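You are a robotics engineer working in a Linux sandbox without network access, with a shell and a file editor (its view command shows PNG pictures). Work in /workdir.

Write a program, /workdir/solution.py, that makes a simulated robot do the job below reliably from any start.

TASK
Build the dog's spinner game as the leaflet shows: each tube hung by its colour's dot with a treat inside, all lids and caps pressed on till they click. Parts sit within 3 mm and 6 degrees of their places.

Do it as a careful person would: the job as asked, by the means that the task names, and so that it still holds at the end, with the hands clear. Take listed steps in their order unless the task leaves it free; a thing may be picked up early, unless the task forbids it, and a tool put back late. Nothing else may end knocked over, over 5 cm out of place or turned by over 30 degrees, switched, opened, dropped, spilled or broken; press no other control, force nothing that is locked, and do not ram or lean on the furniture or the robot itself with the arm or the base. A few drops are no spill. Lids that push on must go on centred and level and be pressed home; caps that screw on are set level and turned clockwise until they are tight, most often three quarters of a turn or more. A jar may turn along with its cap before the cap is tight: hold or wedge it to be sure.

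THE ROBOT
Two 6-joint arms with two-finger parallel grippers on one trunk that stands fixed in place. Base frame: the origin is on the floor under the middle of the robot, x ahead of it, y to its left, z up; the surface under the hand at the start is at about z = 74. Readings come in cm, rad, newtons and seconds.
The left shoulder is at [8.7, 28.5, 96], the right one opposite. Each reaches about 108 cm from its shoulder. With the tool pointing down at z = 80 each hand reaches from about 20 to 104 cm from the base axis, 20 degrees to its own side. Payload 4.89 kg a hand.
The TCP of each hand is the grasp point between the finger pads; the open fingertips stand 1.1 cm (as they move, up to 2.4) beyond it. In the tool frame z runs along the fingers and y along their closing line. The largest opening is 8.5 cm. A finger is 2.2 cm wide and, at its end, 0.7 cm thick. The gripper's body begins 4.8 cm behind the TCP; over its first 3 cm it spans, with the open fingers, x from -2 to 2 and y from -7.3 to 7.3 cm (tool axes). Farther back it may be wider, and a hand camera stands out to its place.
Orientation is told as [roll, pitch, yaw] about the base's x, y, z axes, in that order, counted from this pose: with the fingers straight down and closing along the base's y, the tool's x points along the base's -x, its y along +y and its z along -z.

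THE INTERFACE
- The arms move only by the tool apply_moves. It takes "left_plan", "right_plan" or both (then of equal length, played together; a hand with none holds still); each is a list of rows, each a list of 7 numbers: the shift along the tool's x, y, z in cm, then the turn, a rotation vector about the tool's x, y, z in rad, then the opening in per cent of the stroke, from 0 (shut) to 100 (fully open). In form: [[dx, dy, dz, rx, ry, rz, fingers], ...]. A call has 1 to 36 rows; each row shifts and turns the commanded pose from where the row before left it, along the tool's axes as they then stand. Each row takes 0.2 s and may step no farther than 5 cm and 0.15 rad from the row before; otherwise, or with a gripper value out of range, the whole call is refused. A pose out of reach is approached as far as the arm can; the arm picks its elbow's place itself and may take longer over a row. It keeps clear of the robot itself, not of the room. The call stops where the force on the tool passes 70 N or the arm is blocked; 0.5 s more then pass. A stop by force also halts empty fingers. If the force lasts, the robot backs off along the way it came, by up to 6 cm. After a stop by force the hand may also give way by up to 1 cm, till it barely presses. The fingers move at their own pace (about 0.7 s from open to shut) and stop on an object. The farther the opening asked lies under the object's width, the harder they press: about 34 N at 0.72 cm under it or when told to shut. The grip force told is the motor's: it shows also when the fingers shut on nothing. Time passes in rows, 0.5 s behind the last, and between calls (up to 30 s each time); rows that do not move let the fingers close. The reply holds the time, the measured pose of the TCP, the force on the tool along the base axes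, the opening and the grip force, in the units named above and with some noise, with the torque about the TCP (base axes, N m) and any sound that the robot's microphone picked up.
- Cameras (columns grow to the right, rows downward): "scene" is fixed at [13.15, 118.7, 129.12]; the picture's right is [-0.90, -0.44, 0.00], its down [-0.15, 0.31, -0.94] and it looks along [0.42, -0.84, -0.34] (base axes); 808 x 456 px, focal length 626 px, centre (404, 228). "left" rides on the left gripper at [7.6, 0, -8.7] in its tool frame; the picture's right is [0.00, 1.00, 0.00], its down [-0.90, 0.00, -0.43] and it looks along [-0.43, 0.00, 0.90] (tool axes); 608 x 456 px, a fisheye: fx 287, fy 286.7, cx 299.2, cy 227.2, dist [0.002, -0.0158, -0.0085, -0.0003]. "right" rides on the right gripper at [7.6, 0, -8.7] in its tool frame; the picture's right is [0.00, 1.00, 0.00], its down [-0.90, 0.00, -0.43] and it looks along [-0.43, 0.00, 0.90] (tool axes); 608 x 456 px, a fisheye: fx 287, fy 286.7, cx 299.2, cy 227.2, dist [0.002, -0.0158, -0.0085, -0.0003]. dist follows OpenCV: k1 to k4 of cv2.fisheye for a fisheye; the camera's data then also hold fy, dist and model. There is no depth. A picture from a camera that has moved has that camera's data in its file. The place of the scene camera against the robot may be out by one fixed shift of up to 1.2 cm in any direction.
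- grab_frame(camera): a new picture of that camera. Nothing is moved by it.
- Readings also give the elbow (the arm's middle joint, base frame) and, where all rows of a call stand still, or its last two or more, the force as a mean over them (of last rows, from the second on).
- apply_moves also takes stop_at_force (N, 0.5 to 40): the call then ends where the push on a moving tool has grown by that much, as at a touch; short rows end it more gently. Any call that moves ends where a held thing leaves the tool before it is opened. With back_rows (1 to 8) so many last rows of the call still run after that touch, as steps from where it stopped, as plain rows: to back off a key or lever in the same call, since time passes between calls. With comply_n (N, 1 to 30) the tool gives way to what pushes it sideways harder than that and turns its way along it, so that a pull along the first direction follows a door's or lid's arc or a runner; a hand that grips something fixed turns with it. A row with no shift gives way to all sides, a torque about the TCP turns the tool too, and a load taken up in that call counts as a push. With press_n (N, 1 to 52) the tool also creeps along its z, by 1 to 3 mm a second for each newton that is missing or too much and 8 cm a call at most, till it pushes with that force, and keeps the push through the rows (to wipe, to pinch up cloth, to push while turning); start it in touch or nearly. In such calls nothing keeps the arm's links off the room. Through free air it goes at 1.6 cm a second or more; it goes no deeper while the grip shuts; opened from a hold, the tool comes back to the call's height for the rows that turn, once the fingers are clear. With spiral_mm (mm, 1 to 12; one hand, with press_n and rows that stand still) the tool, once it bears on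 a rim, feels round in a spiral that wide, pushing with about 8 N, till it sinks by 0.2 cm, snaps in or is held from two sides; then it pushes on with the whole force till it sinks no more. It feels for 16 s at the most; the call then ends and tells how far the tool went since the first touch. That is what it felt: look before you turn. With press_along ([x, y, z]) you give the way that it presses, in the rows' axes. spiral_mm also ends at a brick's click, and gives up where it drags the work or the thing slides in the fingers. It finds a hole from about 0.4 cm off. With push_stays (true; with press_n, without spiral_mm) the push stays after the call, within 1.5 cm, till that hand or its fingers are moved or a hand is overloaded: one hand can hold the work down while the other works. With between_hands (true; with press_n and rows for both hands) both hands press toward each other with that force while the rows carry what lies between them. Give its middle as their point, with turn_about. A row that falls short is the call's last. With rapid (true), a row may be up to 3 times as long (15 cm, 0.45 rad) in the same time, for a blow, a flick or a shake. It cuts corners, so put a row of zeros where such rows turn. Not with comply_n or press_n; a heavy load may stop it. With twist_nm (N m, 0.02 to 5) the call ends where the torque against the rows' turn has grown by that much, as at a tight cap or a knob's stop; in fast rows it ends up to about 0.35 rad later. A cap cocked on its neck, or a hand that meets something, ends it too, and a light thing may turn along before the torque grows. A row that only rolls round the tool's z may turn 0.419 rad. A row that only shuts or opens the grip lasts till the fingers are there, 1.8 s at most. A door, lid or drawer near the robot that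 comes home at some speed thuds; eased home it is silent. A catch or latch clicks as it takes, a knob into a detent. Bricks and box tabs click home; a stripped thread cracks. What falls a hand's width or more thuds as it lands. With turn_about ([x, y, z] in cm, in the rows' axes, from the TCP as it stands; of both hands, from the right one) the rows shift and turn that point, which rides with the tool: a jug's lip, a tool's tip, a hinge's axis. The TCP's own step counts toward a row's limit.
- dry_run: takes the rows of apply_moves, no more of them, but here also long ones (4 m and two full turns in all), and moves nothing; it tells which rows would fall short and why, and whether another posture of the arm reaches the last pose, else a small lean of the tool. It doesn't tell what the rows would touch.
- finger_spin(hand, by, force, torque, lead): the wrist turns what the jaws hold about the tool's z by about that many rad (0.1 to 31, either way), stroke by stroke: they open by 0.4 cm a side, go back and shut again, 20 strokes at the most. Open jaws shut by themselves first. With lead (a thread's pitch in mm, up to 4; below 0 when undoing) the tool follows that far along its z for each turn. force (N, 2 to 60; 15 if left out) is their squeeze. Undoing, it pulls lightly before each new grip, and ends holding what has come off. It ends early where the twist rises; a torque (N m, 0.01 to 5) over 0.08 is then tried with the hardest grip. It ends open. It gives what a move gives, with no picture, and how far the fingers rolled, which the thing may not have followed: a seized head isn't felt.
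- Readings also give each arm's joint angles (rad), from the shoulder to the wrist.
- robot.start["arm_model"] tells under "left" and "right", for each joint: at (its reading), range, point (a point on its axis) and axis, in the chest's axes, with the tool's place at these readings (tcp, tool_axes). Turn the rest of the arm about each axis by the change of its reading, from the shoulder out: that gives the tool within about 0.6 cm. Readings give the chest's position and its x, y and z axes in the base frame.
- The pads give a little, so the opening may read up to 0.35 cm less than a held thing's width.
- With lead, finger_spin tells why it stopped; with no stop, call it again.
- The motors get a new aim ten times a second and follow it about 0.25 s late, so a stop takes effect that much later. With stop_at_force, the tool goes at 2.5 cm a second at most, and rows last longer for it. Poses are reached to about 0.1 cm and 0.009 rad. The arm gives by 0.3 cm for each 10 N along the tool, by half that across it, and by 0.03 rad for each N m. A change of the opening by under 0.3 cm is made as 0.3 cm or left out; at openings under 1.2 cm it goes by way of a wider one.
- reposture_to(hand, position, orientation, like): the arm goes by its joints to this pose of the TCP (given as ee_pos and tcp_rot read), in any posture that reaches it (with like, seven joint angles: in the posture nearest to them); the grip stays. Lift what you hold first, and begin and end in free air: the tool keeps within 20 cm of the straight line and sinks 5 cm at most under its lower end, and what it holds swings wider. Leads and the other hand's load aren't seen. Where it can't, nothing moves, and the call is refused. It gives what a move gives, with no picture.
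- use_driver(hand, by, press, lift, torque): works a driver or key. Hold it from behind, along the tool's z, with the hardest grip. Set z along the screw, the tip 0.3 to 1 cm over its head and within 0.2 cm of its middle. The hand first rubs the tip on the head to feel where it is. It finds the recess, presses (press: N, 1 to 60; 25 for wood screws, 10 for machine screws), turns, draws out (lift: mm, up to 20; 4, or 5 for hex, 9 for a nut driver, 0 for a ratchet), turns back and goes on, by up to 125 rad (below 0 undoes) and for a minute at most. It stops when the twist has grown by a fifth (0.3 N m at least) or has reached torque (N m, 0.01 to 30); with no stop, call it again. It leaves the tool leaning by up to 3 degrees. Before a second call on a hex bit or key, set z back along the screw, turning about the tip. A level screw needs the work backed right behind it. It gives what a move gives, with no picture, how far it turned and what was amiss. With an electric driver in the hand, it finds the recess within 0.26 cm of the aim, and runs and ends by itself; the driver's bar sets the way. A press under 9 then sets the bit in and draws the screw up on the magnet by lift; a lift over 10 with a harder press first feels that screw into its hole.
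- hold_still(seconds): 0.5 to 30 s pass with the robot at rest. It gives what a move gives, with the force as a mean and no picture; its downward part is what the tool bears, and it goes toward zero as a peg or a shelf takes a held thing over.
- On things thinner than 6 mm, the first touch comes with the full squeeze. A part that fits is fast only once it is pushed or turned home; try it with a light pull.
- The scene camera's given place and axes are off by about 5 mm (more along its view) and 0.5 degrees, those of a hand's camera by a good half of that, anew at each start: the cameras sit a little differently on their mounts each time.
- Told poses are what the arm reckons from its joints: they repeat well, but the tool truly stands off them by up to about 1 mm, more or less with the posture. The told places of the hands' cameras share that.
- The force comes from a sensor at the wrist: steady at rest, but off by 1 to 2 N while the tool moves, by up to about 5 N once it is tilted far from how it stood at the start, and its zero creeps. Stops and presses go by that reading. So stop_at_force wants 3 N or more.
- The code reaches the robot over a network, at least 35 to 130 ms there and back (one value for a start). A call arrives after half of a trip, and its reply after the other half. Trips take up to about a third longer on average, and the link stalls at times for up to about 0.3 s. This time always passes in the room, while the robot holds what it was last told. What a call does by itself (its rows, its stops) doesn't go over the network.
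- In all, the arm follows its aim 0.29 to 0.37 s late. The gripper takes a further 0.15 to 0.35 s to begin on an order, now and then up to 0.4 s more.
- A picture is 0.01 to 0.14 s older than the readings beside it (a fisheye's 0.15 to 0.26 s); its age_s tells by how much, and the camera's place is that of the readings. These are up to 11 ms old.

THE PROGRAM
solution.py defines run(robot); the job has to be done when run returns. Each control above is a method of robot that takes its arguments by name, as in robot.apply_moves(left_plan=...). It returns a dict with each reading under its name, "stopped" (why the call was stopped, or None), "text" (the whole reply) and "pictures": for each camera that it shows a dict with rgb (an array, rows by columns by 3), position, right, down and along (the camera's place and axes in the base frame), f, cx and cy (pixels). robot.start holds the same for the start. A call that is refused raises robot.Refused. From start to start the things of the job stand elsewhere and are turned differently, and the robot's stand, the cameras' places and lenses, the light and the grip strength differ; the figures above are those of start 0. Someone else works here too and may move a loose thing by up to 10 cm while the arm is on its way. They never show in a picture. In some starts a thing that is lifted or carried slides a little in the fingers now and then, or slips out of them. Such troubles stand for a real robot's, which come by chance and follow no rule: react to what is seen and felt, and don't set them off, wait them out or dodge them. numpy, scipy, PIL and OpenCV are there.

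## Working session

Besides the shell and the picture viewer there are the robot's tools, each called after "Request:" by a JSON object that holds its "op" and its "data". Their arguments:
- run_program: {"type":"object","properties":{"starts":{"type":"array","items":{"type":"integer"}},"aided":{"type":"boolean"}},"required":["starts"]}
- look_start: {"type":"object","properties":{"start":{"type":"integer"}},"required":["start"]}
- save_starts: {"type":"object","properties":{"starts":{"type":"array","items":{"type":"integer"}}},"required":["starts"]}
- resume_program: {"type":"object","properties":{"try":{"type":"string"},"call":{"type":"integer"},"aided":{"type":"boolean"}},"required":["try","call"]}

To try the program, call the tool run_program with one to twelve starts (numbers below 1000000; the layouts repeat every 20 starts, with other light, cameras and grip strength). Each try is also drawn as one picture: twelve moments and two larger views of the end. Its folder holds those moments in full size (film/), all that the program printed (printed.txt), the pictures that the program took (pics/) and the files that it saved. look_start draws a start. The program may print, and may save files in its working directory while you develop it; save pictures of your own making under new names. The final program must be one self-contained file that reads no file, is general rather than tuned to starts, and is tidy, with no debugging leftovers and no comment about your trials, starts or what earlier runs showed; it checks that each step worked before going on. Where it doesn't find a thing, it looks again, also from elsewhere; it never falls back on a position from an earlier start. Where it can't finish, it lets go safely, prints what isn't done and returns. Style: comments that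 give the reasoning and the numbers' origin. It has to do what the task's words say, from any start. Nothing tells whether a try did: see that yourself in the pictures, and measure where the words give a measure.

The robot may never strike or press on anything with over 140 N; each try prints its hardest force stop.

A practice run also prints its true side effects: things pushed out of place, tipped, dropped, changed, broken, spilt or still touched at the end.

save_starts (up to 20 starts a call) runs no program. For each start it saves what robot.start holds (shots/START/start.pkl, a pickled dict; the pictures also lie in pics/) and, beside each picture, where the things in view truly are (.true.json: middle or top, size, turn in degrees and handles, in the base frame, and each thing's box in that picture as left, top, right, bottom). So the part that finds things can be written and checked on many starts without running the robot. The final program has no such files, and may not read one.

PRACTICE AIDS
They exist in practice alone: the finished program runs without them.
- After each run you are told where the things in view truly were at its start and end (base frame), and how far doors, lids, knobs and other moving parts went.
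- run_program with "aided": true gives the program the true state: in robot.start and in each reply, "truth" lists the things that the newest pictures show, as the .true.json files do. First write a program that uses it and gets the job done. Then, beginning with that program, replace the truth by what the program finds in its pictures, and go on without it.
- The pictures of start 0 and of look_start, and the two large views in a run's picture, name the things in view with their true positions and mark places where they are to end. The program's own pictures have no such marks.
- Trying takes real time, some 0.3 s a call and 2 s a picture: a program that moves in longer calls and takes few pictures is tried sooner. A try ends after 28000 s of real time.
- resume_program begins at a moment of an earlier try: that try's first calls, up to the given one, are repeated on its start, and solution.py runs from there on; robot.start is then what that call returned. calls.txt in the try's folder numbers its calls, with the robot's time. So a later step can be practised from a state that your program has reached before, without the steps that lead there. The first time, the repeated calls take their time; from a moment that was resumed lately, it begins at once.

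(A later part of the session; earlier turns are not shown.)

Request:
{"op": "run_program", "data": {"starts": [1,2,3,5,8,9,11,12,14,16,18,19], "aided": true}}

```text
start 1: the program ran to its end; ended at 63 s after 46 calls; force stops 0; side effects: none; picture: runs/009_start1/film.png
truly, at the start (base frame, cm): spinner board middle [70.2, -5.1, 75.3], turned -91.0 degrees; forked post middle [86.3, -42.2, 79.6], turned -162.0 degrees; forked post middle [51.6, -38.1, 79.6], turned -134.0 degrees; forked post middle [80.8, -23.0, 79.6], turned 10.0 degrees; forked post middle [67.6, -50.2, 79.6], turned 43.0 degrees; red tube middle [63.8, -30.6, 78.6], turned -93.0 degrees; treat ball middle [50.5, -24.3, 75.1], turned -176.0 degrees; yellow tube middle [71.3, -28.2, 78.6], turned -112.0 degrees; treat ball middle [85.0, -26.7, 75.1], turned -74.0 degrees; blue tube middle [56.2, -29.0, 78.6], turned -93.0 degrees; treat ball middle [56.4, -21.8, 75.1], turned -125.0 degrees; post cap middle [84.2, 7.7, 74.8], turned -27.0 degrees; post cap middle [72.2, 25.6, 74.8], turned -117.0 degrees; post cap middle [64.1, 16.2, 74.8], turned -83.0 degrees; post cap middle [51.3, 17.2, 74.8], turned -140.0 degrees; tube lid middle [51.7, 25.6, 74.7], turned 127.0 degrees
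truly, at the end (base frame, cm): spinner board middle [70.2, -5.1, 75.3], turned -91.0 degrees; forked post middle [86.3, -42.2, 79.6], turned -162.0 degrees; forked post middle [51.6, -38.1, 79.6], turned -134.0 degrees; forked post middle [80.8, -23.0, 79.6], turned 10.0 degrees; forked post middle [67.6, -50.2, 79.6], turned 43.0 degrees; red tube middle [63.8, -30.6, 78.6], turned -93.0 degrees; treat ball middle [50.5, -24.3, 75.1], turned -176.0 degrees; yellow tube middle [71.3, -28.2, 78.6], turned -112.0 degrees; treat ball middle [85.0, -26.7, 75.1], turned -74.0 degrees; blue tube middle [56.2, -29.0, 78.6], turned -93.0 degrees; treat ball middle [56.4, -21.8, 75.1], turned -125.0 degrees; post cap middle [84.2, 7.7, 74.8], turned -27.0 degrees; post cap middle [72.2, 25.6, 74.8], turned -117.0 degrees; post cap middle [64.1, 16.2, 74.8], turned -83.0 degrees; post cap middle [51.3, 17.2, 74.8], turned -140.0 degrees; tube lid middle [51.7, 25.6, 74.7], turned 127.0 degrees
1.5 [ 52.25  20.32 104.98] F [-0.1, 0.1, 1.0] op 8.52 0.1 
3.8 [ 47.94  48.06 105.09] F [0.9, 0.2, 0.6] op 8.52 0.1 
4.8 [ 57.72 -33.66 104.93] F [0.1, -0.5, 0.4] op 8.52 0.1 
6.5 [ 47.96 -48.01 105.04] F [0.1, 0.0, 0.1] op 8.52 0.1 
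8.0 [ 48.02  41.99 105.02] F [0.2, 0.6, 0.5] op 8.52 0.1 
9.9 [ 64.    41.97 104.91] F [0.6, 0.0, 0.5] op 8.52 0.0 
12.0 [ 80.    42.05 104.97] F [0.3, 0.9, 0.3] op 8.52 0.0 
14.7 [ 79.98  12.99 105.03] F [0.2, 0.5, 1.0] op 8.52 0.1 
16.7 [ 64.02  13.05 105.  ] F [0.4, 0.6, 0.1] op 8.52 0.0 
18.8 [ 48.    12.97 105.02] F [0.8, 0.0, 0.6] op 8.52 0.0 
21.9 [68.22 -2.17 91.04] F [0.2, 0.7, -0.1] op 8.52 0.1 
25.0 [68.23 -2.07 91.02] F [0.4, 0.2, 0.2] op 8.52 0.0 
28.2 [68.23 -2.07 91.02] F [0.0, -0.1, 0.7] op 8.52 0.1 
31.3 [66.17 -2.09 91.09] F [0.3, -1.6, 1.3] op 8.52 0.0 
34.8 [ 47.86  47.92 105.02] F [1.1, -0.2, 0.3] op 8.52 0.1 
36.3 [ 47.92 -42.09 105.04] F [-0.1, 0.1, 0.0] op 8.52 0.0 
38.4 [ 64.12 -41.95 104.91] F [-0.1, -0.1, -0.3] op 8.52 0.0 
40.4 [ 79.94 -41.94 105.03] F [0.4, -0.4, -0.2] op 8.52 0.0 
43.1 [ 80.06 -13.   105.02] F [-0.1, 0.0, 0.0] op 8.52 0.1 
45.2 [ 64.   -13.01 104.91] F [0.4, -0.7, -0.1] op 8.52 0.1 
47.3 [ 47.97 -12.98 104.98] F [0.4, -0.4, -0.6] op 8.52 0.1 
50.5 [68.25 -8.15 90.99] F [0.1, -0.7, 0.1] op 8.52 0.0 
53.6 [68.17 -8.02 91.  ] F [0.0, -0.4, 0.3] op 8.52 0.0 
56.7 [68.21 -8.12 91.03] F [0.2, -0.4, -0.1] op 8.52 0.1 
59.8 [66.23 -8.12 90.98] F [0.7, 1.4, -1.2] op 8.52 0.0 
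63.0 [ 47.9  -47.91 105.04] F [0.3, -0.2, -0.4] op 8.52 0.0

start 2: the program ran to its end; ended at 64 s after 46 calls; force stops 0; side effects: none; picture: runs/009_start2/film.png
truly, at the start (base frame, cm): spinner board middle [63.2, 5.6, 75.3], turned -93.0 degrees; forked post middle [75.3, -31.5, 79.6], turned 24.0 degrees; forked post middle [65.4, -29.8, 79.6], turned 106.0 degrees; forked post middle [46.3, -27.5, 79.6], turned 106.0 degrees; forked post middle [64.7, -42.3, 79.6], turned -144.0 degrees; red tube middle [64.7, -21.5, 78.6], turned -115.0 degrees; treat ball middle [44.6, 9.5, 75.1], turned -126.0 degrees; yellow tube middle [76.6, 0.2, 78.6], turned -136.0 degrees; treat ball middle [52.5, 33.0, 75.1], turned -165.0 degrees; blue tube middle [56.1, -25.8, 78.6], turned -117.0 degrees; treat ball middle [48.8, 17.2, 75.1], turned 137.0 degrees; post cap middle [75.3, 22.1, 74.8], turned -101.0 degrees; post cap middle [72.7, 30.8, 74.8], turned -24.0 degrees; post cap middle [51.6, 25.6, 74.8], turned 87.0 degrees; post cap middle [60.3, 30.4, 74.8], turned -37.0 degrees; tube lid middle [44.6, 38.3, 74.7], turned -97.0 degrees
truly, at the end (base frame, cm): spinner board middle [63.2, 5.6, 75.3], turned -93.0 degrees; forked post middle [75.3, -31.5, 79.6], turned 24.0 degrees; forked post middle [65.4, -29.8, 79.6], turned 106.0 degrees; forked post middle [46.3, -27.5, 79.6], turned 106.0 degrees; forked post middle [64.7, -42.3, 79.6], turned -144.0 degrees; red tube middle [64.7, -21.5, 78.6], turned -115.0 degrees; treat ball middle [44.6, 9.5, 75.1], turned -126.0 degrees; yellow tube middle [76.6, 0.2, 78.6], turned -136.0 degrees; treat ball middle [52.5, 33.0, 75.1], turned -165.0 degrees; blue tube middle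 [56.1, -25.8, 78.6], turned -117.0 degrees; treat ball middle [48.8, 17.2, 75.1], turned 137.0 degrees; post cap middle [75.3, 22.1, 74.8], turned -101.0 degrees; post cap middle [72.7, 30.8, 74.8], turned -24.0 degrees; post cap middle [51.6, 25.6, 74.8], turned 87.0 degrees; post cap middle [60.3, 30.4, 74.8], turned -37.0 degrees; tube lid middle [44.6, 38.3, 74.7], turned -97.0 degrees
1.5 [ 67.16  44.32 105.  ] F [0.3, 0.4, 0.3] op 8.5 0.1 
3.2 [ 47.95  48.03 104.97] F [0.3, 1.0, 0.3] op 8.5 0.1 
4.1 [ 54.75 -11.79 104.93] F [0.5, -0.5, 0.6] op 8.5 0.0 
6.8 [ 47.93 -47.99 105.14] F [0.8, 0.1, -0.3] op 8.5 0.1 
8.3 [ 48.03  42.09 105.04] F [0.3, 1.1, 0.6] op 8.5 0.1 
10.3 [ 63.98  41.96 104.93] F [0.0, 1.2, 0.7] op 8.5 0.0 
12.6 [ 79.94  41.99 105.06] F [-0.9, 0.6, 0.6] op 8.5 0.1 
15.3 [ 80.02  13.06 104.97] F [0.2, 0.9, 0.3] op 8.5 0.0 
17.5 [ 64.02  13.03 104.98] F [0.2, 0.7, 0.0] op 8.5 0.1 
19.8 [ 48.01  12.98 104.97] F [-0.1, 0.5, 0.3] op 8.5 0.1 
22.9 [61.2   8.58 91.02] F [0.4, -0.1, 0.5] op 8.5 0.0 
26.1 [61.2   8.59 91.03] F [0.4, 0.6, 0.3] op 8.5 0.1 
29.3 [61.23  8.59 91.03] F [-0.5, 0.7, 0.3] op 8.5 0.0 
32.5 [59.13  8.59 91.08] F [0.5, 0.4, 0.4] op 8.5 0.2 
35.5 [ 47.87  47.99 104.94] F [-0.1, -0.2, -0.1] op 8.5 0.0 
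37.1 [ 48.06 -41.98 105.01] F [0.6, -0.9, -0.4] op 8.5 0.1 
39.1 [ 64.01 -42.   104.97] F [0.4, -0.6, -0.9] op 8.5 0.0 
41.2 [ 79.97 -42.05 105.01] F [-0.1, -0.3, -0.6] op 8.5 0.0 
44.0 [ 79.95 -12.97 105.  ] F [0.2, -0.4, -0.5] op 8.5 0.1 
46.0 [ 63.95 -13.03 105.02] F [0.3, -0.4, -0.1] op 8.5 0.1 
48.0 [ 47.99 -13.03 105.02] F [0.8, -0.4, -0.4] op 8.5 0.1 
51.2 [61.21  2.63 90.99] F [0.7, -0.8, 0.0] op 8.5 0.0 
54.4 [61.22  2.62 91.04] F [0.3, -0.3, -0.5] op 8.5 0.1 
57.6 [61.23  2.61 91.04] F [0.3, -0.4, -0.3] op 8.5 0.0 
60.8 [59.2   2.62 90.96] F [1.9, 1.3, -0.2] op 8.5 0.0 
64.4 [ 47.92 -47.9  105.1 ] F [0.4, -0.3, -0.3] op 8.5 0.0

start 3: the program ran to its end; ended at 65 s after 46 calls; force stops 0; side effects: none; picture: runs/009_start3/film.png
truly, at the start (base frame, cm): spinner board middle [79.9, 9.3, 75.3], turned -93.0 degrees; forked post middle [70.7, -30.2, 79.6], turned 63.0 degrees; forked post middle [59.6, -20.7, 79.6], turned -175.0 degrees; forked post middle [62.1, -30.0, 79.6], turned -73.0 degrees; forked post middle [76.6, -24.6, 79.6], turned -115.0 degrees; red tube middle [68.4, -14.0, 78.6], turned -98.0 degrees; treat ball middle [62.6, 22.7, 75.1], turned 34.0 degrees; yellow tube middle [81.2, -14.5, 78.6], turned -147.0 degrees; treat ball middle [51.3, 9.9, 75.1], turned -65.0 degrees; blue tube middle [57.1, -13.3, 78.6], turned 162.0 degrees; treat ball middle [89.6, -12.0, 75.1], turned 31.0 degrees; post cap middle [84.9, 30.3, 74.8], turned 47.0 degrees; post cap middle [75.3, 31.6, 74.8], turned -96.0 degrees; post cap middle [63.2, 28.5, 74.8], turned 87.0 degrees; post cap middle [57.8, 39.8, 74.8], turned -103.0 degrees; tube lid middle [59.7, 48.1, 74.7], turned 80.0 degrees
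truly, at the end (base frame, cm): spinner board middle [79.9, 9.3, 75.3], turned -93.0 degrees; forked post middle [70.7, -30.2, 79.6], turned 63.0 degrees; forked post middle [59.6, -20.7, 79.6], turned -175.0 degrees; forked post middle [62.1, -30.0, 79.6], turned -73.0 degrees; forked post middle [76.6, -24.6, 79.6], turned -115.0 degrees; red tube middle [68.4, -14.0, 78.6], turned -98.0 degrees; treat ball middle [62.6, 22.7, 75.1], turned 34.0 degrees; yellow tube middle [81.2, -14.5, 78.6], turned -147.0 degrees; treat ball middle [51.3, 9.9, 75.1], turned -65.0 degrees; blue tube middle [57.1, -13.3, 78.6], turned 162.0 degrees; treat ball middle [89.6, -12.0, 75.1], turned 31.0 degrees; post cap middle [84.9, 30.3, 74.8], turned 47.0 degrees; post cap middle [75.3, 31.6, 74.8], turned -96.0 degrees; post cap middle [63.2, 28.5, 74.8], turned 87.0 degrees; post cap middle [57.8, 39.8, 74.8], turned -103.0 degrees; tube lid middle [59.7, 48.1, 74.7], turned 80.0 degrees
1.5 [ 56.31  35.7  105.02] F [-0.2, 0.0, -0.3] op 8.51 0.1 
3.0 [ 47.91  47.94 105.  ] F [0.0, -0.4, 0.5] op 8.51 0.1 
3.8 [ 58.81 -17.99 104.99] F [0.6, -0.4, 0.6] op 8.51 0.0 
6.1 [ 47.96 -48.   104.97] F [0.0, 0.3, 0.4] op 8.51 0.1 
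7.6 [ 48.02  41.99 105.06] F [0.2, 0.2, -0.2] op 8.51 0.1 
9.6 [ 63.99  41.97 104.91] F [0.1, -0.1, 0.0] op 8.51 0.0 
11.8 [ 79.99  42.05 105.04] F [0.0, 0.2, 0.2] op 8.51 0.0 
14.7 [ 80.    12.99 104.85] F [-0.1, 0.5, -0.2] op 8.51 0.0 
16.9 [ 63.97  13.   104.96] F [0.0, 0.6, 0.0] op 8.51 0.0 
18.9 [ 48.03  12.96 104.92] F [0.3, 0.2, -0.1] op 8.51 0.1 
22.2 [76.01 12.3  91.02] F [0.2, 0.1, -0.4] op 8.51 0.1 
25.4 [76.   12.32 91.03] F [0.2, 0.2, -0.5] op 8.51 0.0 
28.6 [76.   12.3  91.03] F [-0.2, 0.2, 0.1] op 8.51 0.1 
31.8 [74.02 12.31 91.04] F [-1.0, -1.6, -1.3] op 8.51 0.2 
34.9 [ 47.9   47.96 104.74] F [0.1, 0.0, -0.2] op 8.51 0.0 
36.4 [ 47.99 -42.03 104.99] F [0.1, -0.7, -0.2] op 8.51 0.0 
38.6 [ 64.   -41.92 105.04] F [0.3, 0.1, 0.2] op 8.51 0.0 
40.8 [ 80.02 -42.04 104.99] F [0.1, -0.6, 0.0] op 8.51 0.0 
43.6 [ 79.95 -12.95 104.99] F [0.0, 0.3, 0.4] op 8.51 0.0 
45.6 [ 64.03 -13.01 105.  ] F [0.1, 0.2, 0.5] op 8.51 0.1 
47.8 [ 47.97 -13.03 104.97] F [0.9, -0.9, 0.2] op 8.51 0.0 
51.0 [75.95  6.33 90.98] F [0.2, 0.0, 0.4] op 8.51 0.0 
54.2 [76.01  6.23 90.98] F [0.0, -0.3, 0.0] op 8.51 0.1 
57.4 [75.99  6.33 90.93] F [0.4, -0.4, 0.4] op 8.51 0.0 
60.6 [74.06  6.3  91.  ] F [-0.2, 0.2, 0.2] op 8.51 0.0 
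64.6 [ 47.9  -47.81 105.18] F [0.4, 0.5, 0.2] op 8.51 0.0

start 5: the program ran to its end; ended at 64 s after 46 calls; force stops 0; side effects: none; picture: runs/009_start5/film.png
truly, at the start (base frame, cm): spinner board middle [68.6, -2.5, 75.3], turned -89.0 degrees; forked post middle [47.5, -3.7, 79.6], turned -79.0 degrees; forked post middle [72.0, -33.1, 79.6], turned -56.0 degrees; forked post middle [59.4, -34.3, 79.6], turned 169.0 degrees; forked post middle [59.3, -28.4, 79.6], turned -96.0 degrees; red tube middle [69.6, -25.0, 78.6], turned -74.0 degrees; treat ball middle [76.6, 16.7, 75.1], turned 142.0 degrees; yellow tube middle [80.4, -25.8, 78.6], turned -141.0 degrees; treat ball middle [53.8, 24.4, 75.1], turned 177.0 degrees; blue tube middle [54.5, -19.5, 78.6], turned 63.0 degrees; treat ball middle [78.7, -1.5, 75.1], turned 158.0 degrees; post cap middle [85.1, 16.9, 74.8], turned 173.0 degrees; post cap middle [80.1, 24.1, 74.8], turned 94.0 degrees; post cap middle [56.4, 11.7, 74.8], turned -87.0 degrees; post cap middle [61.9, 25.9, 74.8], turned -101.0 degrees; tube lid middle [56.2, 32.2, 74.7], turned -82.0 degrees
truly, at the end (base frame, cm): spinner board middle [68.6, -2.5, 75.3], turned -89.0 degrees; forked post middle [47.5, -3.7, 79.6], turned -79.0 degrees; forked post middle [72.0, -33.1, 79.6], turned -56.0 degrees; forked post middle [59.4, -34.3, 79.6], turned 169.0 degrees; forked post middle [59.3, -28.4, 79.6], turned -96.0 degrees; red tube middle [69.6, -25.0, 78.6], turned -74.0 degrees; treat ball middle [76.6, 16.7, 75.1], turned 142.0 degrees; yellow tube middle [80.4, -25.8, 78.6], turned -141.0 degrees; treat ball middle [53.8, 24.4, 75.1], turned 177.0 degrees; blue tube middle [54.5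, -19.5, 78.6], turned 63.0 degrees; treat ball middle [78.7, -1.5, 75.1], turned 158.0 degrees; post cap middle [85.1, 16.9, 74.8], turned 173.0 degrees; post cap middle [80.1, 24.1, 74.8], turned 94.0 degrees; post cap middle [56.4, 11.7, 74.8], turned -87.0 degrees; post cap middle [61.9, 25.9, 74.8], turned -101.0 degrees; tube lid middle [56.2, 32.2, 74.7], turned -82.0 degrees
1.5 [ 57.93  31.02 105.  ] F [0.0, 0.0, -0.3] op 8.51 0.1 
3.2 [ 47.97  48.04 104.94] F [-0.1, -0.9, -0.2] op 8.51 0.0 
4.2 [ 68.97 -21.85 105.01] F [-0.3, -0.2, 0.1] op 8.51 0.1 
6.7 [ 48.01 -48.02 104.99] F [0.1, -0.1, 0.8] op 8.51 0.1 
8.2 [ 47.94  42.01 105.06] F [0.1, -0.3, -0.3] op 8.51 0.1 
10.3 [ 64.06  41.96 104.94] F [-0.1, -0.4, -0.2] op 8.51 0.0 
12.3 [ 79.92  42.1  104.95] F [-0.4, -0.3, -0.1] op 8.51 0.2 
15.1 [ 80.02  12.99 105.03] F [0.0, -0.5, -0.4] op 8.51 0.1 
17.2 [ 64.02  13.   104.99] F [0.1, -0.1, 0.0] op 8.51 0.1 
19.4 [ 48.03  13.02 105.1 ] F [0.1, -0.7, -0.1] op 8.51 0.2 
22.6 [66.68  0.53 91.01] F [0.0, -0.4, -0.1] op 8.51 0.1 
25.7 [66.56  0.5  91.05] F [-0.3, -0.5, -0.3] op 8.51 0.0 
28.9 [66.55  0.49 91.06] F [-0.5, -0.2, 0.3] op 8.51 0.0 
32.0 [64.6   0.52 90.99] F [-0.9, 1.3, -0.7] op 8.51 0.1 
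35.6 [ 47.9   48.04 104.97] F [0.0, -0.4, -0.3] op 8.51 0.0 
37.1 [ 48.03 -41.98 104.99] F [-0.2, -0.5, 0.2] op 8.51 0.2 
39.1 [ 64.01 -42.05 104.94] F [0.1, -0.6, 0.3] op 8.51 0.0 
41.0 [ 79.95 -42.   105.05] F [-0.5, 0.0, 0.2] op 8.51 0.0 
43.8 [ 80.   -13.02 105.03] F [-0.2, -0.6, 0.2] op 8.51 0.1 
46.0 [ 64.05 -13.04 104.93] F [0.3, 0.0, 0.3] op 8.51 0.0 
48.1 [ 47.99 -13.03 105.05] F [0.4, -0.1, 0.4] op 8.51 0.0 
51.3 [66.57 -5.53 90.97] F [-0.1, -0.1, 0.3] op 8.51 0.0 
54.4 [66.63 -5.51 91.04] F [0.0, -0.1, 0.1] op 8.51 0.0 
57.6 [66.61 -5.49 91.03] F [-0.2, -0.2, 0.1] op 8.51 0.0 
60.8 [64.58 -5.49 91.03] F [2.0, -1.0, -0.5] op 8.51 0.1 
63.9 [ 48.02 -47.97 105.13] F [0.1, 0.1, 0.2] op 8.51 0.1

start 8: the program ran to its end; ended at 64 s after 46 calls; force stops 0; side effects: none; picture: runs/009_start8/film.png
truly, at the start (base frame, cm): spinner board middle [70.0, -10.2, 75.3], turned -90.0 degrees; forked post middle [54.6, -47.5, 79.6], turned 13.0 degrees; forked post middle [66.3, -55.0, 79.6], turned -163.0 degrees; forked post middle [60.6, -54.7, 79.6], turned 11.0 degrees; forked post middle [72.3, -51.1, 79.6], turned -49.0 degrees; red tube middle [65.3, -35.4, 78.6], turned 54.0 degrees; treat ball middle [59.3, -18.2, 75.1], turned 77.0 degrees; yellow tube middle [81.5, -44.8, 78.6], turned -27.0 degrees; treat ball middle [80.7, -31.3, 75.1], turned 92.0 degrees; blue tube middle [51.2, -31.3, 78.6], turned 93.0 degrees; treat ball middle [59.7, 1.3, 75.1], turned -92.0 degrees; post cap middle [82.8, -2.1, 74.8], turned 132.0 degrees; post cap middle [77.6, 14.1, 74.8], turned 20.0 degrees; post cap middle [63.2, 11.6, 74.8], turned -85.0 degrees; post cap middle [69.9, 17.4, 74.8], turned -64.0 degrees; tube lid middle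 [54.9, 19.5, 74.7], turned -94.0 degrees
truly, at the end (base frame, cm): spinner board middle [70.0, -10.2, 75.3], turned -90.0 degrees; forked post middle [54.6, -47.5, 79.6], turned 13.0 degrees; forked post middle [66.3, -55.0, 79.6], turned -163.0 degrees; forked post middle [60.6, -54.7, 79.6], turned 11.0 degrees; forked post middle [72.3, -51.1, 79.6], turned -49.0 degrees; red tube middle [65.3, -35.4, 78.6], turned 54.0 degrees; treat ball middle [59.3, -18.2, 75.1], turned 77.0 degrees; yellow tube middle [81.5, -44.8, 78.6], turned -27.0 degrees; treat ball middle [80.7, -31.3, 75.1], turned 92.0 degrees; blue tube middle [51.2, -31.3, 78.6], turned 93.0 degrees; treat ball middle [59.7, 1.3, 75.1], turned -92.0 degrees; post cap middle [82.8, -2.1, 74.8], turned 132.0 degrees; post cap middle [77.6, 14.1, 74.8], turned 20.0 degrees; post cap middle [63.2, 11.6, 74.8], turned -85.0 degrees; post cap middle [69.9, 17.4, 74.8], turned -64.0 degrees; tube lid middle [54.9, 19.5, 74.7], turned -94.0 degrees
1.6 [ 55.03  10.79 104.99] F [0.2, -0.5, 0.5] op 8.52 0.1 
4.3 [ 47.99  48.03 104.97] F [0.2, -0.7, 0.4] op 8.52 0.0 
5.5 [ 55.17 -39.75 105.07] F [0.1, -0.1, -0.2] op 8.52 0.0 
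6.8 [ 47.98 -47.96 104.99] F [0.2, -0.2, -0.3] op 8.52 0.1 
8.3 [ 47.96  42.07 105.11] F [0.2, 0.0, 0.0] op 8.52 0.1 
10.4 [ 64.05  41.97 104.91] F [-0.7, -0.2, -0.5] op 8.52 0.0 
12.4 [ 80.04  42.01 104.93] F [-0.4, -0.3, 0.3] op 8.52 0.0 
15.2 [ 79.9   12.97 105.04] F [-0.2, -0.2, 0.4] op 8.52 0.1 
17.1 [ 64.    13.03 105.01] F [-0.1, -0.7, 0.0] op 8.52 0.1 
19.3 [ 48.06  12.95 104.97] F [0.7, -0.3, 0.2] op 8.52 0.0 
22.5 [67.91 -7.11 90.94] F [0.1, -0.4, 0.8] op 8.52 0.1 
25.6 [68.02 -7.22 91.09] F [-0.3, -0.3, 0.0] op 8.52 0.1 
28.8 [68.03 -7.23 91.04] F [0.0, -0.1, 0.1] op 8.52 0.1 
32.0 [65.94 -7.19 90.98] F [1.3, -0.2, -2.5] op 8.52 0.1 
35.7 [ 47.78  48.03 104.7 ] F [-0.2, -0.1, -0.2] op 8.52 0.1 
37.2 [ 47.95 -42.06 105.  ] F [0.4, -0.2, -0.8] op 8.52 0.2 
39.4 [ 64.02 -41.96 104.96] F [-0.2, -0.4, -0.4] op 8.52 0.0 
41.4 [ 80.01 -42.01 104.98] F [-0.3, 0.0, -0.4] op 8.52 0.0 
44.1 [ 79.98 -12.98 105.04] F [-0.6, -0.3, 0.2] op 8.52 0.0 
46.1 [ 64.06 -13.04 105.  ] F [0.5, 0.3, 0.1] op 8.52 0.1 
48.2 [ 47.95 -12.91 104.95] F [-0.2, 0.0, 0.4] op 8.52 0.0 
51.4 [ 67.98 -13.24  90.95] F [-0.2, -0.4, -0.1] op 8.52 0.1 
54.6 [ 67.96 -13.26  91.03] F [-0.7, -0.3, -0.2] op 8.52 0.0 
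57.8 [ 68.05 -13.14  91.04] F [0.0, 0.1, 0.3] op 8.52 0.0 
60.9 [ 65.95 -13.25  91.09] F [-2.7, -0.2, -0.1] op 8.52 0.1 
64.1 [ 47.94 -47.96 104.99] F [-0.1, 0.2, -0.1] op 8.52 0.1

start 9: the program ran to its end; ended at 64 s after 46 calls; force stops 0; side effects: none; picture: runs/009_start9/film.png
truly, at the start (base frame, cm): spinner board middle [59.5, -7.7, 75.3], turned -90.0 degrees; forked post middle [58.9, -39.4, 79.6], turned -25.0 degrees; forked post middle [75.0, -24.7, 79.6], turned 110.0 degrees; forked post middle [54.6, -46.8, 79.6], turned 55.0 degrees; forked post middle [47.7, -37.8, 79.6], turned -169.0 degrees; red tube middle [55.6, -31.2, 78.6], turned 123.0 degrees; treat ball middle [40.1, -10.5, 75.1], turned -108.0 degrees; yellow tube middle [64.9, -32.0, 78.6], turned 2.0 degrees; treat ball middle [46.3, -32.3, 75.1], turned -81.0 degrees; blue tube middle [43.9, -25.1, 78.6], turned -88.0 degrees; treat ball middle [39.8, 3.8, 75.1], turned -121.0 degrees; post cap middle [73.4, 5.6, 74.8], turned -165.0 degrees; post cap middle [61.9, 13.4, 74.8], turned -27.0 degrees; post cap middle [56.5, 15.6, 74.8], turned 6.0 degrees; post cap middle [63.4, 20.9, 74.8], turned -120.0 degrees; tube lid middle [48.4, 25.4, 74.7], turned -5.0 degrees
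truly, at the end (base frame, cm): spinner board middle [59.5, -7.7, 75.3], turned -90.0 degrees; forked post middle [58.9, -39.4, 79.6], turned -25.0 degrees; forked post middle [75.0, -24.7, 79.6], turned 110.0 degrees; forked post middle [54.6, -46.8, 79.6], turned 55.0 degrees; forked post middle [47.7, -37.8, 79.6], turned -169.0 degrees; red tube middle [55.6, -31.2, 78.6], turned 123.0 degrees; treat ball middle [40.1, -10.5, 75.1], turned -108.0 degrees; yellow tube middle [64.9, -32.0, 78.6], turned 2.0 degrees; treat ball middle [46.3, -32.3, 75.1], turned -81.0 degrees; blue tube middle [43.9, -25.1, 78.6], turned -88.0 degrees; treat ball middle [39.8, 3.8, 75.1], turned -121.0 degrees; post cap middle [73.4, 5.6, 74.8], turned -165.0 degrees; post cap middle [61.9, 13.4, 74.8], turned -27.0 degrees; post cap middle [56.5, 15.6, 74.8], turned 6.0 degrees; post cap middle [63.4, 20.9, 74.8], turned -120.0 degrees; tube lid middle [48.4, 25.4, 74.7], turned -5.0 degrees
1.6 [ 58.39  17.77 104.96] F [-0.3, 0.0, 0.1] op 8.51 0.0 
3.9 [ 47.94  48.04 105.03] F [0.0, 0.1, 0.5] op 8.51 0.0 
4.8 [ 56.24 -28.4  105.02] F [0.5, -0.1, -0.3] op 8.51 0.0 
6.7 [ 47.93 -48.02 104.98] F [0.2, -0.1, 0.1] op 8.51 0.0 
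8.1 [ 48.02  42.04 105.02] F [-0.4, 0.3, 0.1] op 8.51 0.0 
10.1 [ 64.01  41.99 104.92] F [-0.3, 0.1, 0.8] op 8.51 0.0 
12.1 [ 79.98  41.92 105.01] F [-0.2, 0.1, 0.3] op 8.51 0.1 
14.8 [ 79.88  13.07 105.11] F [0.2, 0.2, 0.5] op 8.51 0.2 
16.8 [ 64.06  13.06 104.93] F [-0.4, -0.1, 0.4] op 8.51 0.0 
19.0 [ 47.99  13.05 105.03] F [0.0, 0.3, 0.7] op 8.51 0.0 
22.2 [57.54 -4.72 91.02] F [-0.2, 0.6, 0.6] op 8.51 0.1 
25.4 [57.53 -4.72 91.03] F [0.0, 0.4, 0.8] op 8.51 0.0 
28.5 [57.58 -4.67 91.02] F [-0.2, 0.6, 0.6] op 8.51 0.0 
31.7 [55.47 -4.77 91.07] F [0.9, -0.3, 2.0] op 8.51 0.0 
35.3 [ 48.14  47.98 104.99] F [0.0, 0.1, 0.4] op 8.51 0.1 
36.8 [ 48.06 -42.02 105.01] F [0.1, -0.2, 0.8] op 8.51 0.0 
38.8 [ 63.97 -41.97 105.01] F [0.4, -0.2, 0.2] op 8.51 0.0 
40.9 [ 79.99 -42.02 105.01] F [0.2, -0.2, 0.3] op 8.51 0.1 
43.7 [ 80.01 -12.95 104.96] F [-0.3, -0.5, 0.6] op 8.51 0.0 
45.9 [ 64.05 -13.04 104.98] F [0.7, 0.2, 1.3] op 8.51 0.0 
48.0 [ 47.97 -13.   104.98] F [-0.3, -0.1, 0.6] op 8.51 0.1 
51.2 [ 57.5  -10.73  90.94] F [0.5, 0.0, 0.2] op 8.51 0.1 
54.3 [ 57.48 -10.69  91.06] F [0.2, 0.0, -0.2] op 8.51 0.0 
57.5 [ 57.51 -10.74  90.98] F [0.2, -0.3, 0.7] op 8.51 0.0 
60.7 [ 55.49 -10.72  91.03] F [0.1, -0.6, 0.2] op 8.51 0.0 
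63.8 [ 47.91 -47.98 104.92] F [0.0, 0.1, -0.1] op 8.51 0.1

start 11: the program ran to its end; ended at 64 s after 46 calls; force stops 0; side effects: none; picture: runs/009_start11/film.png
truly, at the start (base frame, cm): spinner board middle [63.5, 0.5, 75.3], turned -85.0 degrees; forked post middle [80.1, -32.3, 79.6], turned 64.0 degrees; forked post middle [69.8, -42.2, 79.6], turned -163.0 degrees; forked post middle [78.6, 8.8, 79.6], turned 76.0 degrees; forked post middle [59.2, -37.3, 79.6], turned -34.0 degrees; red tube middle [61.2, -24.6, 78.6], turned 77.0 degrees; treat ball middle [45.4, 3.9, 75.1], turned 162.0 degrees; yellow tube middle [72.0, -28.1, 78.6], turned -129.0 degrees; treat ball middle [51.0, 6.5, 75.1], turned -5.0 degrees; blue tube middle [45.1, -26.3, 78.6], turned 57.0 degrees; treat ball middle [52.3, -22.9, 75.1], turned 23.0 degrees; post cap middle [71.4, 20.6, 74.8], turned -97.0 degrees; post cap middle [79.9, 23.6, 74.8], turned -110.0 degrees; post cap middle [50.3, 19.0, 74.8], turned -93.0 degrees; post cap middle [54.8, 26.7, 74.8], turned 141.0 degrees; tube lid middle [45.4, 28.4, 74.7], turned 5.0 degrees
truly, at the end (base frame, cm): spinner board middle [63.5, 0.5, 75.3], turned -85.0 degrees; forked post middle [80.1, -32.3, 79.6], turned 64.0 degrees; forked post middle [69.8, -42.2, 79.6], turned -163.0 degrees; forked post middle [78.6, 8.8, 79.6], turned 76.0 degrees; forked post middle [59.2, -37.3, 79.6], turned -34.0 degrees; red tube middle [61.2, -24.6, 78.6], turned 77.0 degrees; treat ball middle [45.4, 3.9, 75.1], turned 162.0 degrees; yellow tube middle [72.0, -28.1, 78.6], turned -129.0 degrees; treat ball middle [51.0, 6.5, 75.1], turned -5.0 degrees; blue tube middle [45.1, -26.3, 78.6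], turned 57.0 degrees; treat ball middle [52.3, -22.9, 75.1], turned 23.0 degrees; post cap middle [71.4, 20.6, 74.8], turned -97.0 degrees; post cap middle [79.9, 23.6, 74.8], turned -110.0 degrees; post cap middle [50.3, 19.0, 74.8], turned -93.0 degrees; post cap middle [54.8, 26.7, 74.8], turned 141.0 degrees; tube lid middle [45.4, 28.4, 74.7], turned 5.0 degrees
1.5 [ 57.31  22.94 105.  ] F [-0.5, -0.9, 0.5] op 8.52 0.0 
3.6 [ 47.96  48.07 104.97] F [0.2, -0.1, 0.5] op 8.52 0.2 
4.4 [ 61.85 -19.77 104.97] F [-0.2, -0.2, 0.0] op 8.52 0.2 
6.7 [ 48.01 -47.97 104.97] F [0.0, 0.0, 0.3] op 8.52 0.0 
8.2 [ 47.98  42.01 105.  ] F [-0.4, -0.3, 0.4] op 8.52 0.1 
10.3 [ 63.99  41.98 104.99] F [0.8, -0.5, 1.3] op 8.52 0.1 
12.5 [ 79.97  41.99 104.98] F [0.6, -0.4, 0.9] op 8.52 0.1 
15.3 [ 79.96  12.98 104.96] F [0.0, -0.4, 0.6] op 8.52 0.1 
17.3 [ 63.97  13.03 105.1 ] F [0.5, -0.6, 0.8] op 8.52 0.1 
19.2 [ 48.11  13.04 104.95] F [0.6, -0.6, 1.4] op 8.52 0.0 
22.4 [61.49  3.44 91.04] F [-0.1, 0.1, 1.0] op 8.52 0.0 
25.5 [61.58  3.49 91.05] F [0.2, -0.6, 0.4] op 8.52 0.1 
28.7 [61.46  3.5  90.97] F [0.6, -0.4, 0.5] op 8.52 0.0 
31.9 [59.44  3.52 91.02] F [-0.6, -1.6, 0.5] op 8.52 0.1 
35.4 [ 48.02  48.03 104.82] F [-0.1, -0.2, 0.7] op 8.52 0.0 
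36.9 [ 48.   -41.98 104.99] F [0.5, -0.2, 0.3] op 8.52 0.0 
39.1 [ 64.03 -42.05 105.03] F [0.2, -0.3, 0.0] op 8.52 0.0 
41.0 [ 79.95 -41.94 105.  ] F [0.6, 0.0, 0.4] op 8.52 0.1 
43.8 [ 80.06 -13.02 104.97] F [-0.1, -0.6, 0.1] op 8.52 0.1 
45.9 [ 63.95 -13.03 105.03] F [0.3, -0.4, 0.1] op 8.52 0.1 
47.9 [ 48.   -13.   104.98] F [0.1, -0.3, 0.1] op 8.52 0.1 
51.1 [61.57 -2.46 91.  ] F [0.4, -0.7, 0.7] op 8.52 0.1 
54.2 [61.48 -2.5  90.96] F [0.2, -0.5, 0.0] op 8.52 0.1 
57.4 [61.46 -2.49 90.94] F [0.3, 0.3, 0.0] op 8.52 0.1 
60.5 [59.49 -2.52 91.03] F [0.0, -0.1, 1.1] op 8.52 0.0 
63.9 [ 47.93 -47.98 105.16] F [-0.5, -0.1, 0.2] op 8.52 0.0

start 12: the program ran to its end; ended at 68 s after 46 calls; force stops 0; side effects: none; picture: runs/009_start12/film.png
truly, at the start (base frame, cm): spinner board middle [78.6, 7.2, 75.3], turned -87.0 degrees; forked post middle [68.7, -17.9, 79.6], turned -99.0 degrees; forked post middle [74.9, -34.4, 79.6], turned 171.0 degrees; forked post middle [60.9, -39.4, 79.6], turned -55.0 degrees; forked post middle [66.0, -28.6, 79.6], turned 179.0 degrees; red tube middle [77.2, -22.5, 78.6], turned -51.0 degrees; treat ball middle [59.2, 1.0, 75.1], turned 60.0 degrees; yellow tube middle [92.2, -16.4, 78.6], turned -170.0 degrees; treat ball middle [79.2, 38.0, 75.1], turned 20.0 degrees; blue tube middle [60.2, -18.2, 78.6], turned 60.0 degrees; treat ball middle [68.5, -12.4, 75.1], turned -78.0 degrees; post cap middle [92.1, 7.0, 74.8], turned 127.0 degrees; post cap middle [90.6, 21.3, 74.8], turned 166.0 degrees; post cap middle [64.3, 22.5, 74.8], turned 139.0 degrees; post cap middle [73.9, 32.1, 74.8], turned 161.0 degrees; tube lid middle [58.8, 37.0, 74.7], turned -100.0 degrees
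truly, at the end (base frame, cm): spinner board middle [78.6, 7.2, 75.3], turned -87.0 degrees; forked post middle [68.7, -17.9, 79.6], turned -99.0 degrees; forked post middle [74.9, -34.4, 79.6], turned 171.0 degrees; forked post middle [60.9, -39.4, 79.6], turned -55.0 degrees; forked post middle [66.0, -28.6, 79.6], turned 179.0 degrees; red tube middle [77.2, -22.5, 78.6], turned -51.0 degrees; treat ball middle [59.2, 1.0, 75.1], turned 60.0 degrees; yellow tube middle [92.2, -16.4, 78.6], turned -170.0 degrees; treat ball middle [79.2, 38.0, 75.1], turned 20.0 degrees; blue tube middle [60.2, -18.2, 78.6], turned 60.0 degrees; treat ball middle [68.5, -12.4, 75.1], turned -78.0 degrees; post cap middle [92.1, 7.0, 74.8], turned 127.0 degrees; post cap middle [90.6, 21.3, 74.8], turned 166.0 degrees; post cap middle [64.3, 22.5, 74.8], turned 139.0 degrees; post cap middle [73.9, 32.1, 74.8], turned 161.0 degrees; tube lid middle [58.8, 37.0, 74.7], turned -100.0 degrees
1.7 [ 65.13  36.63 105.  ] F [0.3, 0.2, 0.1] op 8.52 0.1 
3.6 [ 47.98  47.94 104.94] F [0.4, -0.2, 0.1] op 8.52 0.1 
4.6 [ 55.05 -10.49 105.05] F [0.0, -0.3, -0.7] op 8.52 0.0 
7.4 [ 48.01 -47.97 104.99] F [0.1, -0.4, 0.1] op 8.52 0.0 
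9.0 [ 47.96  42.02 105.05] F [-0.1, 0.3, -0.3] op 8.52 0.0 
11.3 [ 64.1   42.03 104.96] F [0.1, 0.2, -0.1] op 8.52 0.1 
13.4 [ 79.99  41.98 105.04] F [0.1, -0.2, 0.2] op 8.52 0.0 
16.3 [ 79.93  13.04 104.94] F [0.0, 0.2, -0.4] op 8.52 0.0 
18.4 [ 63.99  13.01 105.05] F [0.2, -0.6, -0.1] op 8.52 0.1 
20.5 [ 48.01  13.01 104.99] F [0.3, 0.0, -0.2] op 8.52 0.2 
23.8 [76.06 10.16 90.98] F [0.2, 0.6, -0.3] op 8.52 0.0 
27.1 [75.99 10.25 90.99] F [-0.4, -0.2, -0.2] op 8.52 0.0 
30.5 [75.98 10.24 90.99] F [-0.2, 0.0, 0.5] op 8.52 0.1 
33.8 [73.97 10.12 91.04] F [0.1, -0.8, -0.9] op 8.52 0.0 
37.3 [ 47.93  47.97 104.95] F [-0.4, -0.2, -0.2] op 8.52 0.0 
38.9 [ 47.98 -42.04 105.01] F [-0.4, -0.7, -0.2] op 8.52 0.1 
41.2 [ 64.07 -41.98 105.02] F [-0.4, -0.3, -0.2] op 8.52 0.1 
43.3 [ 79.96 -42.04 105.  ] F [0.2, -0.2, -0.2] op 8.52 0.0 
46.2 [ 80.03 -12.96 105.02] F [0.2, -0.3, -0.1] op 8.52 0.1 
48.5 [ 63.98 -13.   105.  ] F [0.7, -0.1, 0.1] op 8.52 0.0 
50.6 [ 48.04 -13.06 105.  ] F [0.2, -0.4, -0.8] op 8.52 0.0 
54.0 [75.99  4.22 90.94] F [-0.1, -0.1, -0.3] op 8.52 0.1 
57.3 [75.97  4.22 91.07] F [0.0, 0.1, -0.2] op 8.52 0.0 
60.6 [75.98  4.22 90.99] F [0.3, -0.4, -0.3] op 8.52 0.1 
63.9 [74.03  4.22 91.08] F [-0.1, 2.0, 0.2] op 8.52 0.0 
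67.9 [ 47.88 -47.86 105.2 ] F [0.3, -1.0, 0.2] op 8.52 0.1

start 14: the program ran to its end; ended at 64 s after 46 calls; force stops 0; side effects: none; picture: runs/009_start14/film.png
truly, at the start (base frame, cm): spinner board middle [85.2, -0.2, 75.3], turned 100.0 degrees; forked post middle [66.0, -38.1, 79.6], turned -170.0 degrees; forked post middle [59.7, -41.9, 79.6], turned -28.0 degrees; forked post middle [83.6, -42.5, 79.6], turned -70.0 degrees; forked post middle [81.7, -36.3, 79.6], turned 50.0 degrees; red tube middle [82.5, -29.1, 78.6], turned 173.0 degrees; treat ball middle [75.3, -22.3, 75.1], turned -126.0 degrees; yellow tube middle [91.3, -29.3, 78.6], turned 80.0 degrees; treat ball middle [60.6, -28.7, 75.1], turned -45.0 degrees; blue tube middle [67.7, -25.6, 78.6], turned -54.0 degrees; treat ball middle [58.8, -35.5, 75.1], turned -58.0 degrees; post cap middle [78.9, 20.3, 74.8], turned -81.0 degrees; post cap middle [84.1, 27.6, 74.8], turned -28.0 degrees; post cap middle [69.0, 11.1, 74.8], turned -47.0 degrees; post cap middle [74.7, 25.6, 74.8], turned -111.0 degrees; tube lid middle [69.9, 36.2, 74.7], turned 54.0 degrees
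truly, at the end (base frame, cm): spinner board middle [85.2, -0.2, 75.3], turned 100.0 degrees; forked post middle [66.0, -38.1, 79.6], turned -170.0 degrees; forked post middle [59.7, -41.9, 79.6], turned -28.0 degrees; forked post middle [83.6, -42.5, 79.6], turned -70.0 degrees; forked post middle [81.7, -36.3, 79.6], turned 50.0 degrees; red tube middle [82.5, -29.1, 78.6], turned 173.0 degrees; treat ball middle [75.3, -22.3, 75.1], turned -126.0 degrees; yellow tube middle [91.3, -29.3, 78.6], turned 80.0 degrees; treat ball middle [60.6, -28.7, 75.1], turned -45.0 degrees; blue tube middle [67.7, -25.6, 78.6], turned -54.0 degrees; treat ball middle [58.8, -35.5, 75.1], turned -58.0 degrees; post cap middle [78.9, 20.3, 74.8], turned -81.0 degrees; post cap middle [84.1, 27.6, 74.8], turned -28.0 degrees; post cap middle [69.0, 11.1, 74.8], turned -47.0 degrees; post cap middle [74.7, 25.6, 74.8], turned -111.0 degrees; tube lid middle [69.9, 36.2, 74.7], turned 54.0 degrees
1.5 [ 52.44  19.88 104.97] F [0.1, -0.5, -0.1] op 8.52 0.1 
3.8 [ 47.97  47.98 105.06] F [-0.4, 0.0, -0.3] op 8.52 0.1 
4.6 [ 52.2  -20.28 104.92] F [-0.4, 0.0, 0.6] op 8.52 0.0 
6.9 [ 47.98 -47.99 105.08] F [-0.2, 0.5, 0.4] op 8.52 0.0 
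8.4 [ 47.99  42.04 105.03] F [0.3, 0.1, -0.3] op 8.52 0.0 
10.5 [ 64.01  41.98 104.92] F [-0.4, 0.1, -0.5] op 8.52 0.0 
12.4 [ 80.05  42.01 104.99] F [0.1, -0.3, -0.5] op 8.52 0.1 
15.2 [ 79.88  12.99 105.02] F [0.2, 0.4, -0.3] op 8.52 0.1 
17.1 [ 64.07  13.02 105.02] F [0.3, -0.2, -0.2] op 8.52 0.2 
19.2 [ 48.03  12.98 105.01] F [0.1, 0.1, -0.5] op 8.52 0.0 
22.3 [76.    2.82 91.  ] F [0.4, -0.2, -0.3] op 8.52 0.0 
25.4 [75.99  2.83 91.04] F [0.2, -0.5, -0.4] op 8.52 0.0 
28.6 [75.98  2.83 91.02] F [0.2, -0.2, -0.3] op 8.52 0.1 
31.7 [73.98  2.79 91.03] F [-0.1, -0.5, 0.9] op 8.52 0.2 
35.2 [ 47.99  48.04 104.93] F [0.5, -0.2, -0.9] op 8.52 0.1 
36.7 [ 47.99 -42.06 105.01] F [-0.9, -0.2, 0.2] op 8.52 0.0 
38.8 [ 64.05 -41.99 105.01] F [-0.6, 0.6, 0.2] op 8.52 0.1 
40.8 [ 80.   -42.04 105.  ] F [-1.0, 0.3, 0.5] op 8.52 0.0 
43.5 [ 79.88 -12.99 105.04] F [-0.7, 0.2, 0.5] op 8.52 0.0 
45.4 [ 64.03 -13.03 105.05] F [-0.3, 0.3, 0.0] op 8.52 0.1 
47.5 [ 47.96 -13.14 105.03] F [-0.6, 0.9, 0.5] op 8.52 0.0 
50.6 [75.95 -3.06 91.03] F [-0.4, 0.3, 0.7] op 8.52 0.0 
53.8 [76.02 -3.16 91.01] F [-0.3, 0.7, -0.3] op 8.52 0.1 
56.9 [75.98 -3.16 91.02] F [-0.6, 0.0, 0.3] op 8.52 0.1 
60.0 [74.01 -3.22 91.12] F [-0.2, -0.1, -0.3] op 8.52 0.1 
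63.5 [ 47.92 -47.95 104.92] F [-0.2, 0.4, 0.4] op 8.52 0.0

start 16: the program ran to its end; ended at 62 s after 46 calls; force stops 0; side effects: none; picture: runs/009_start16/film.png
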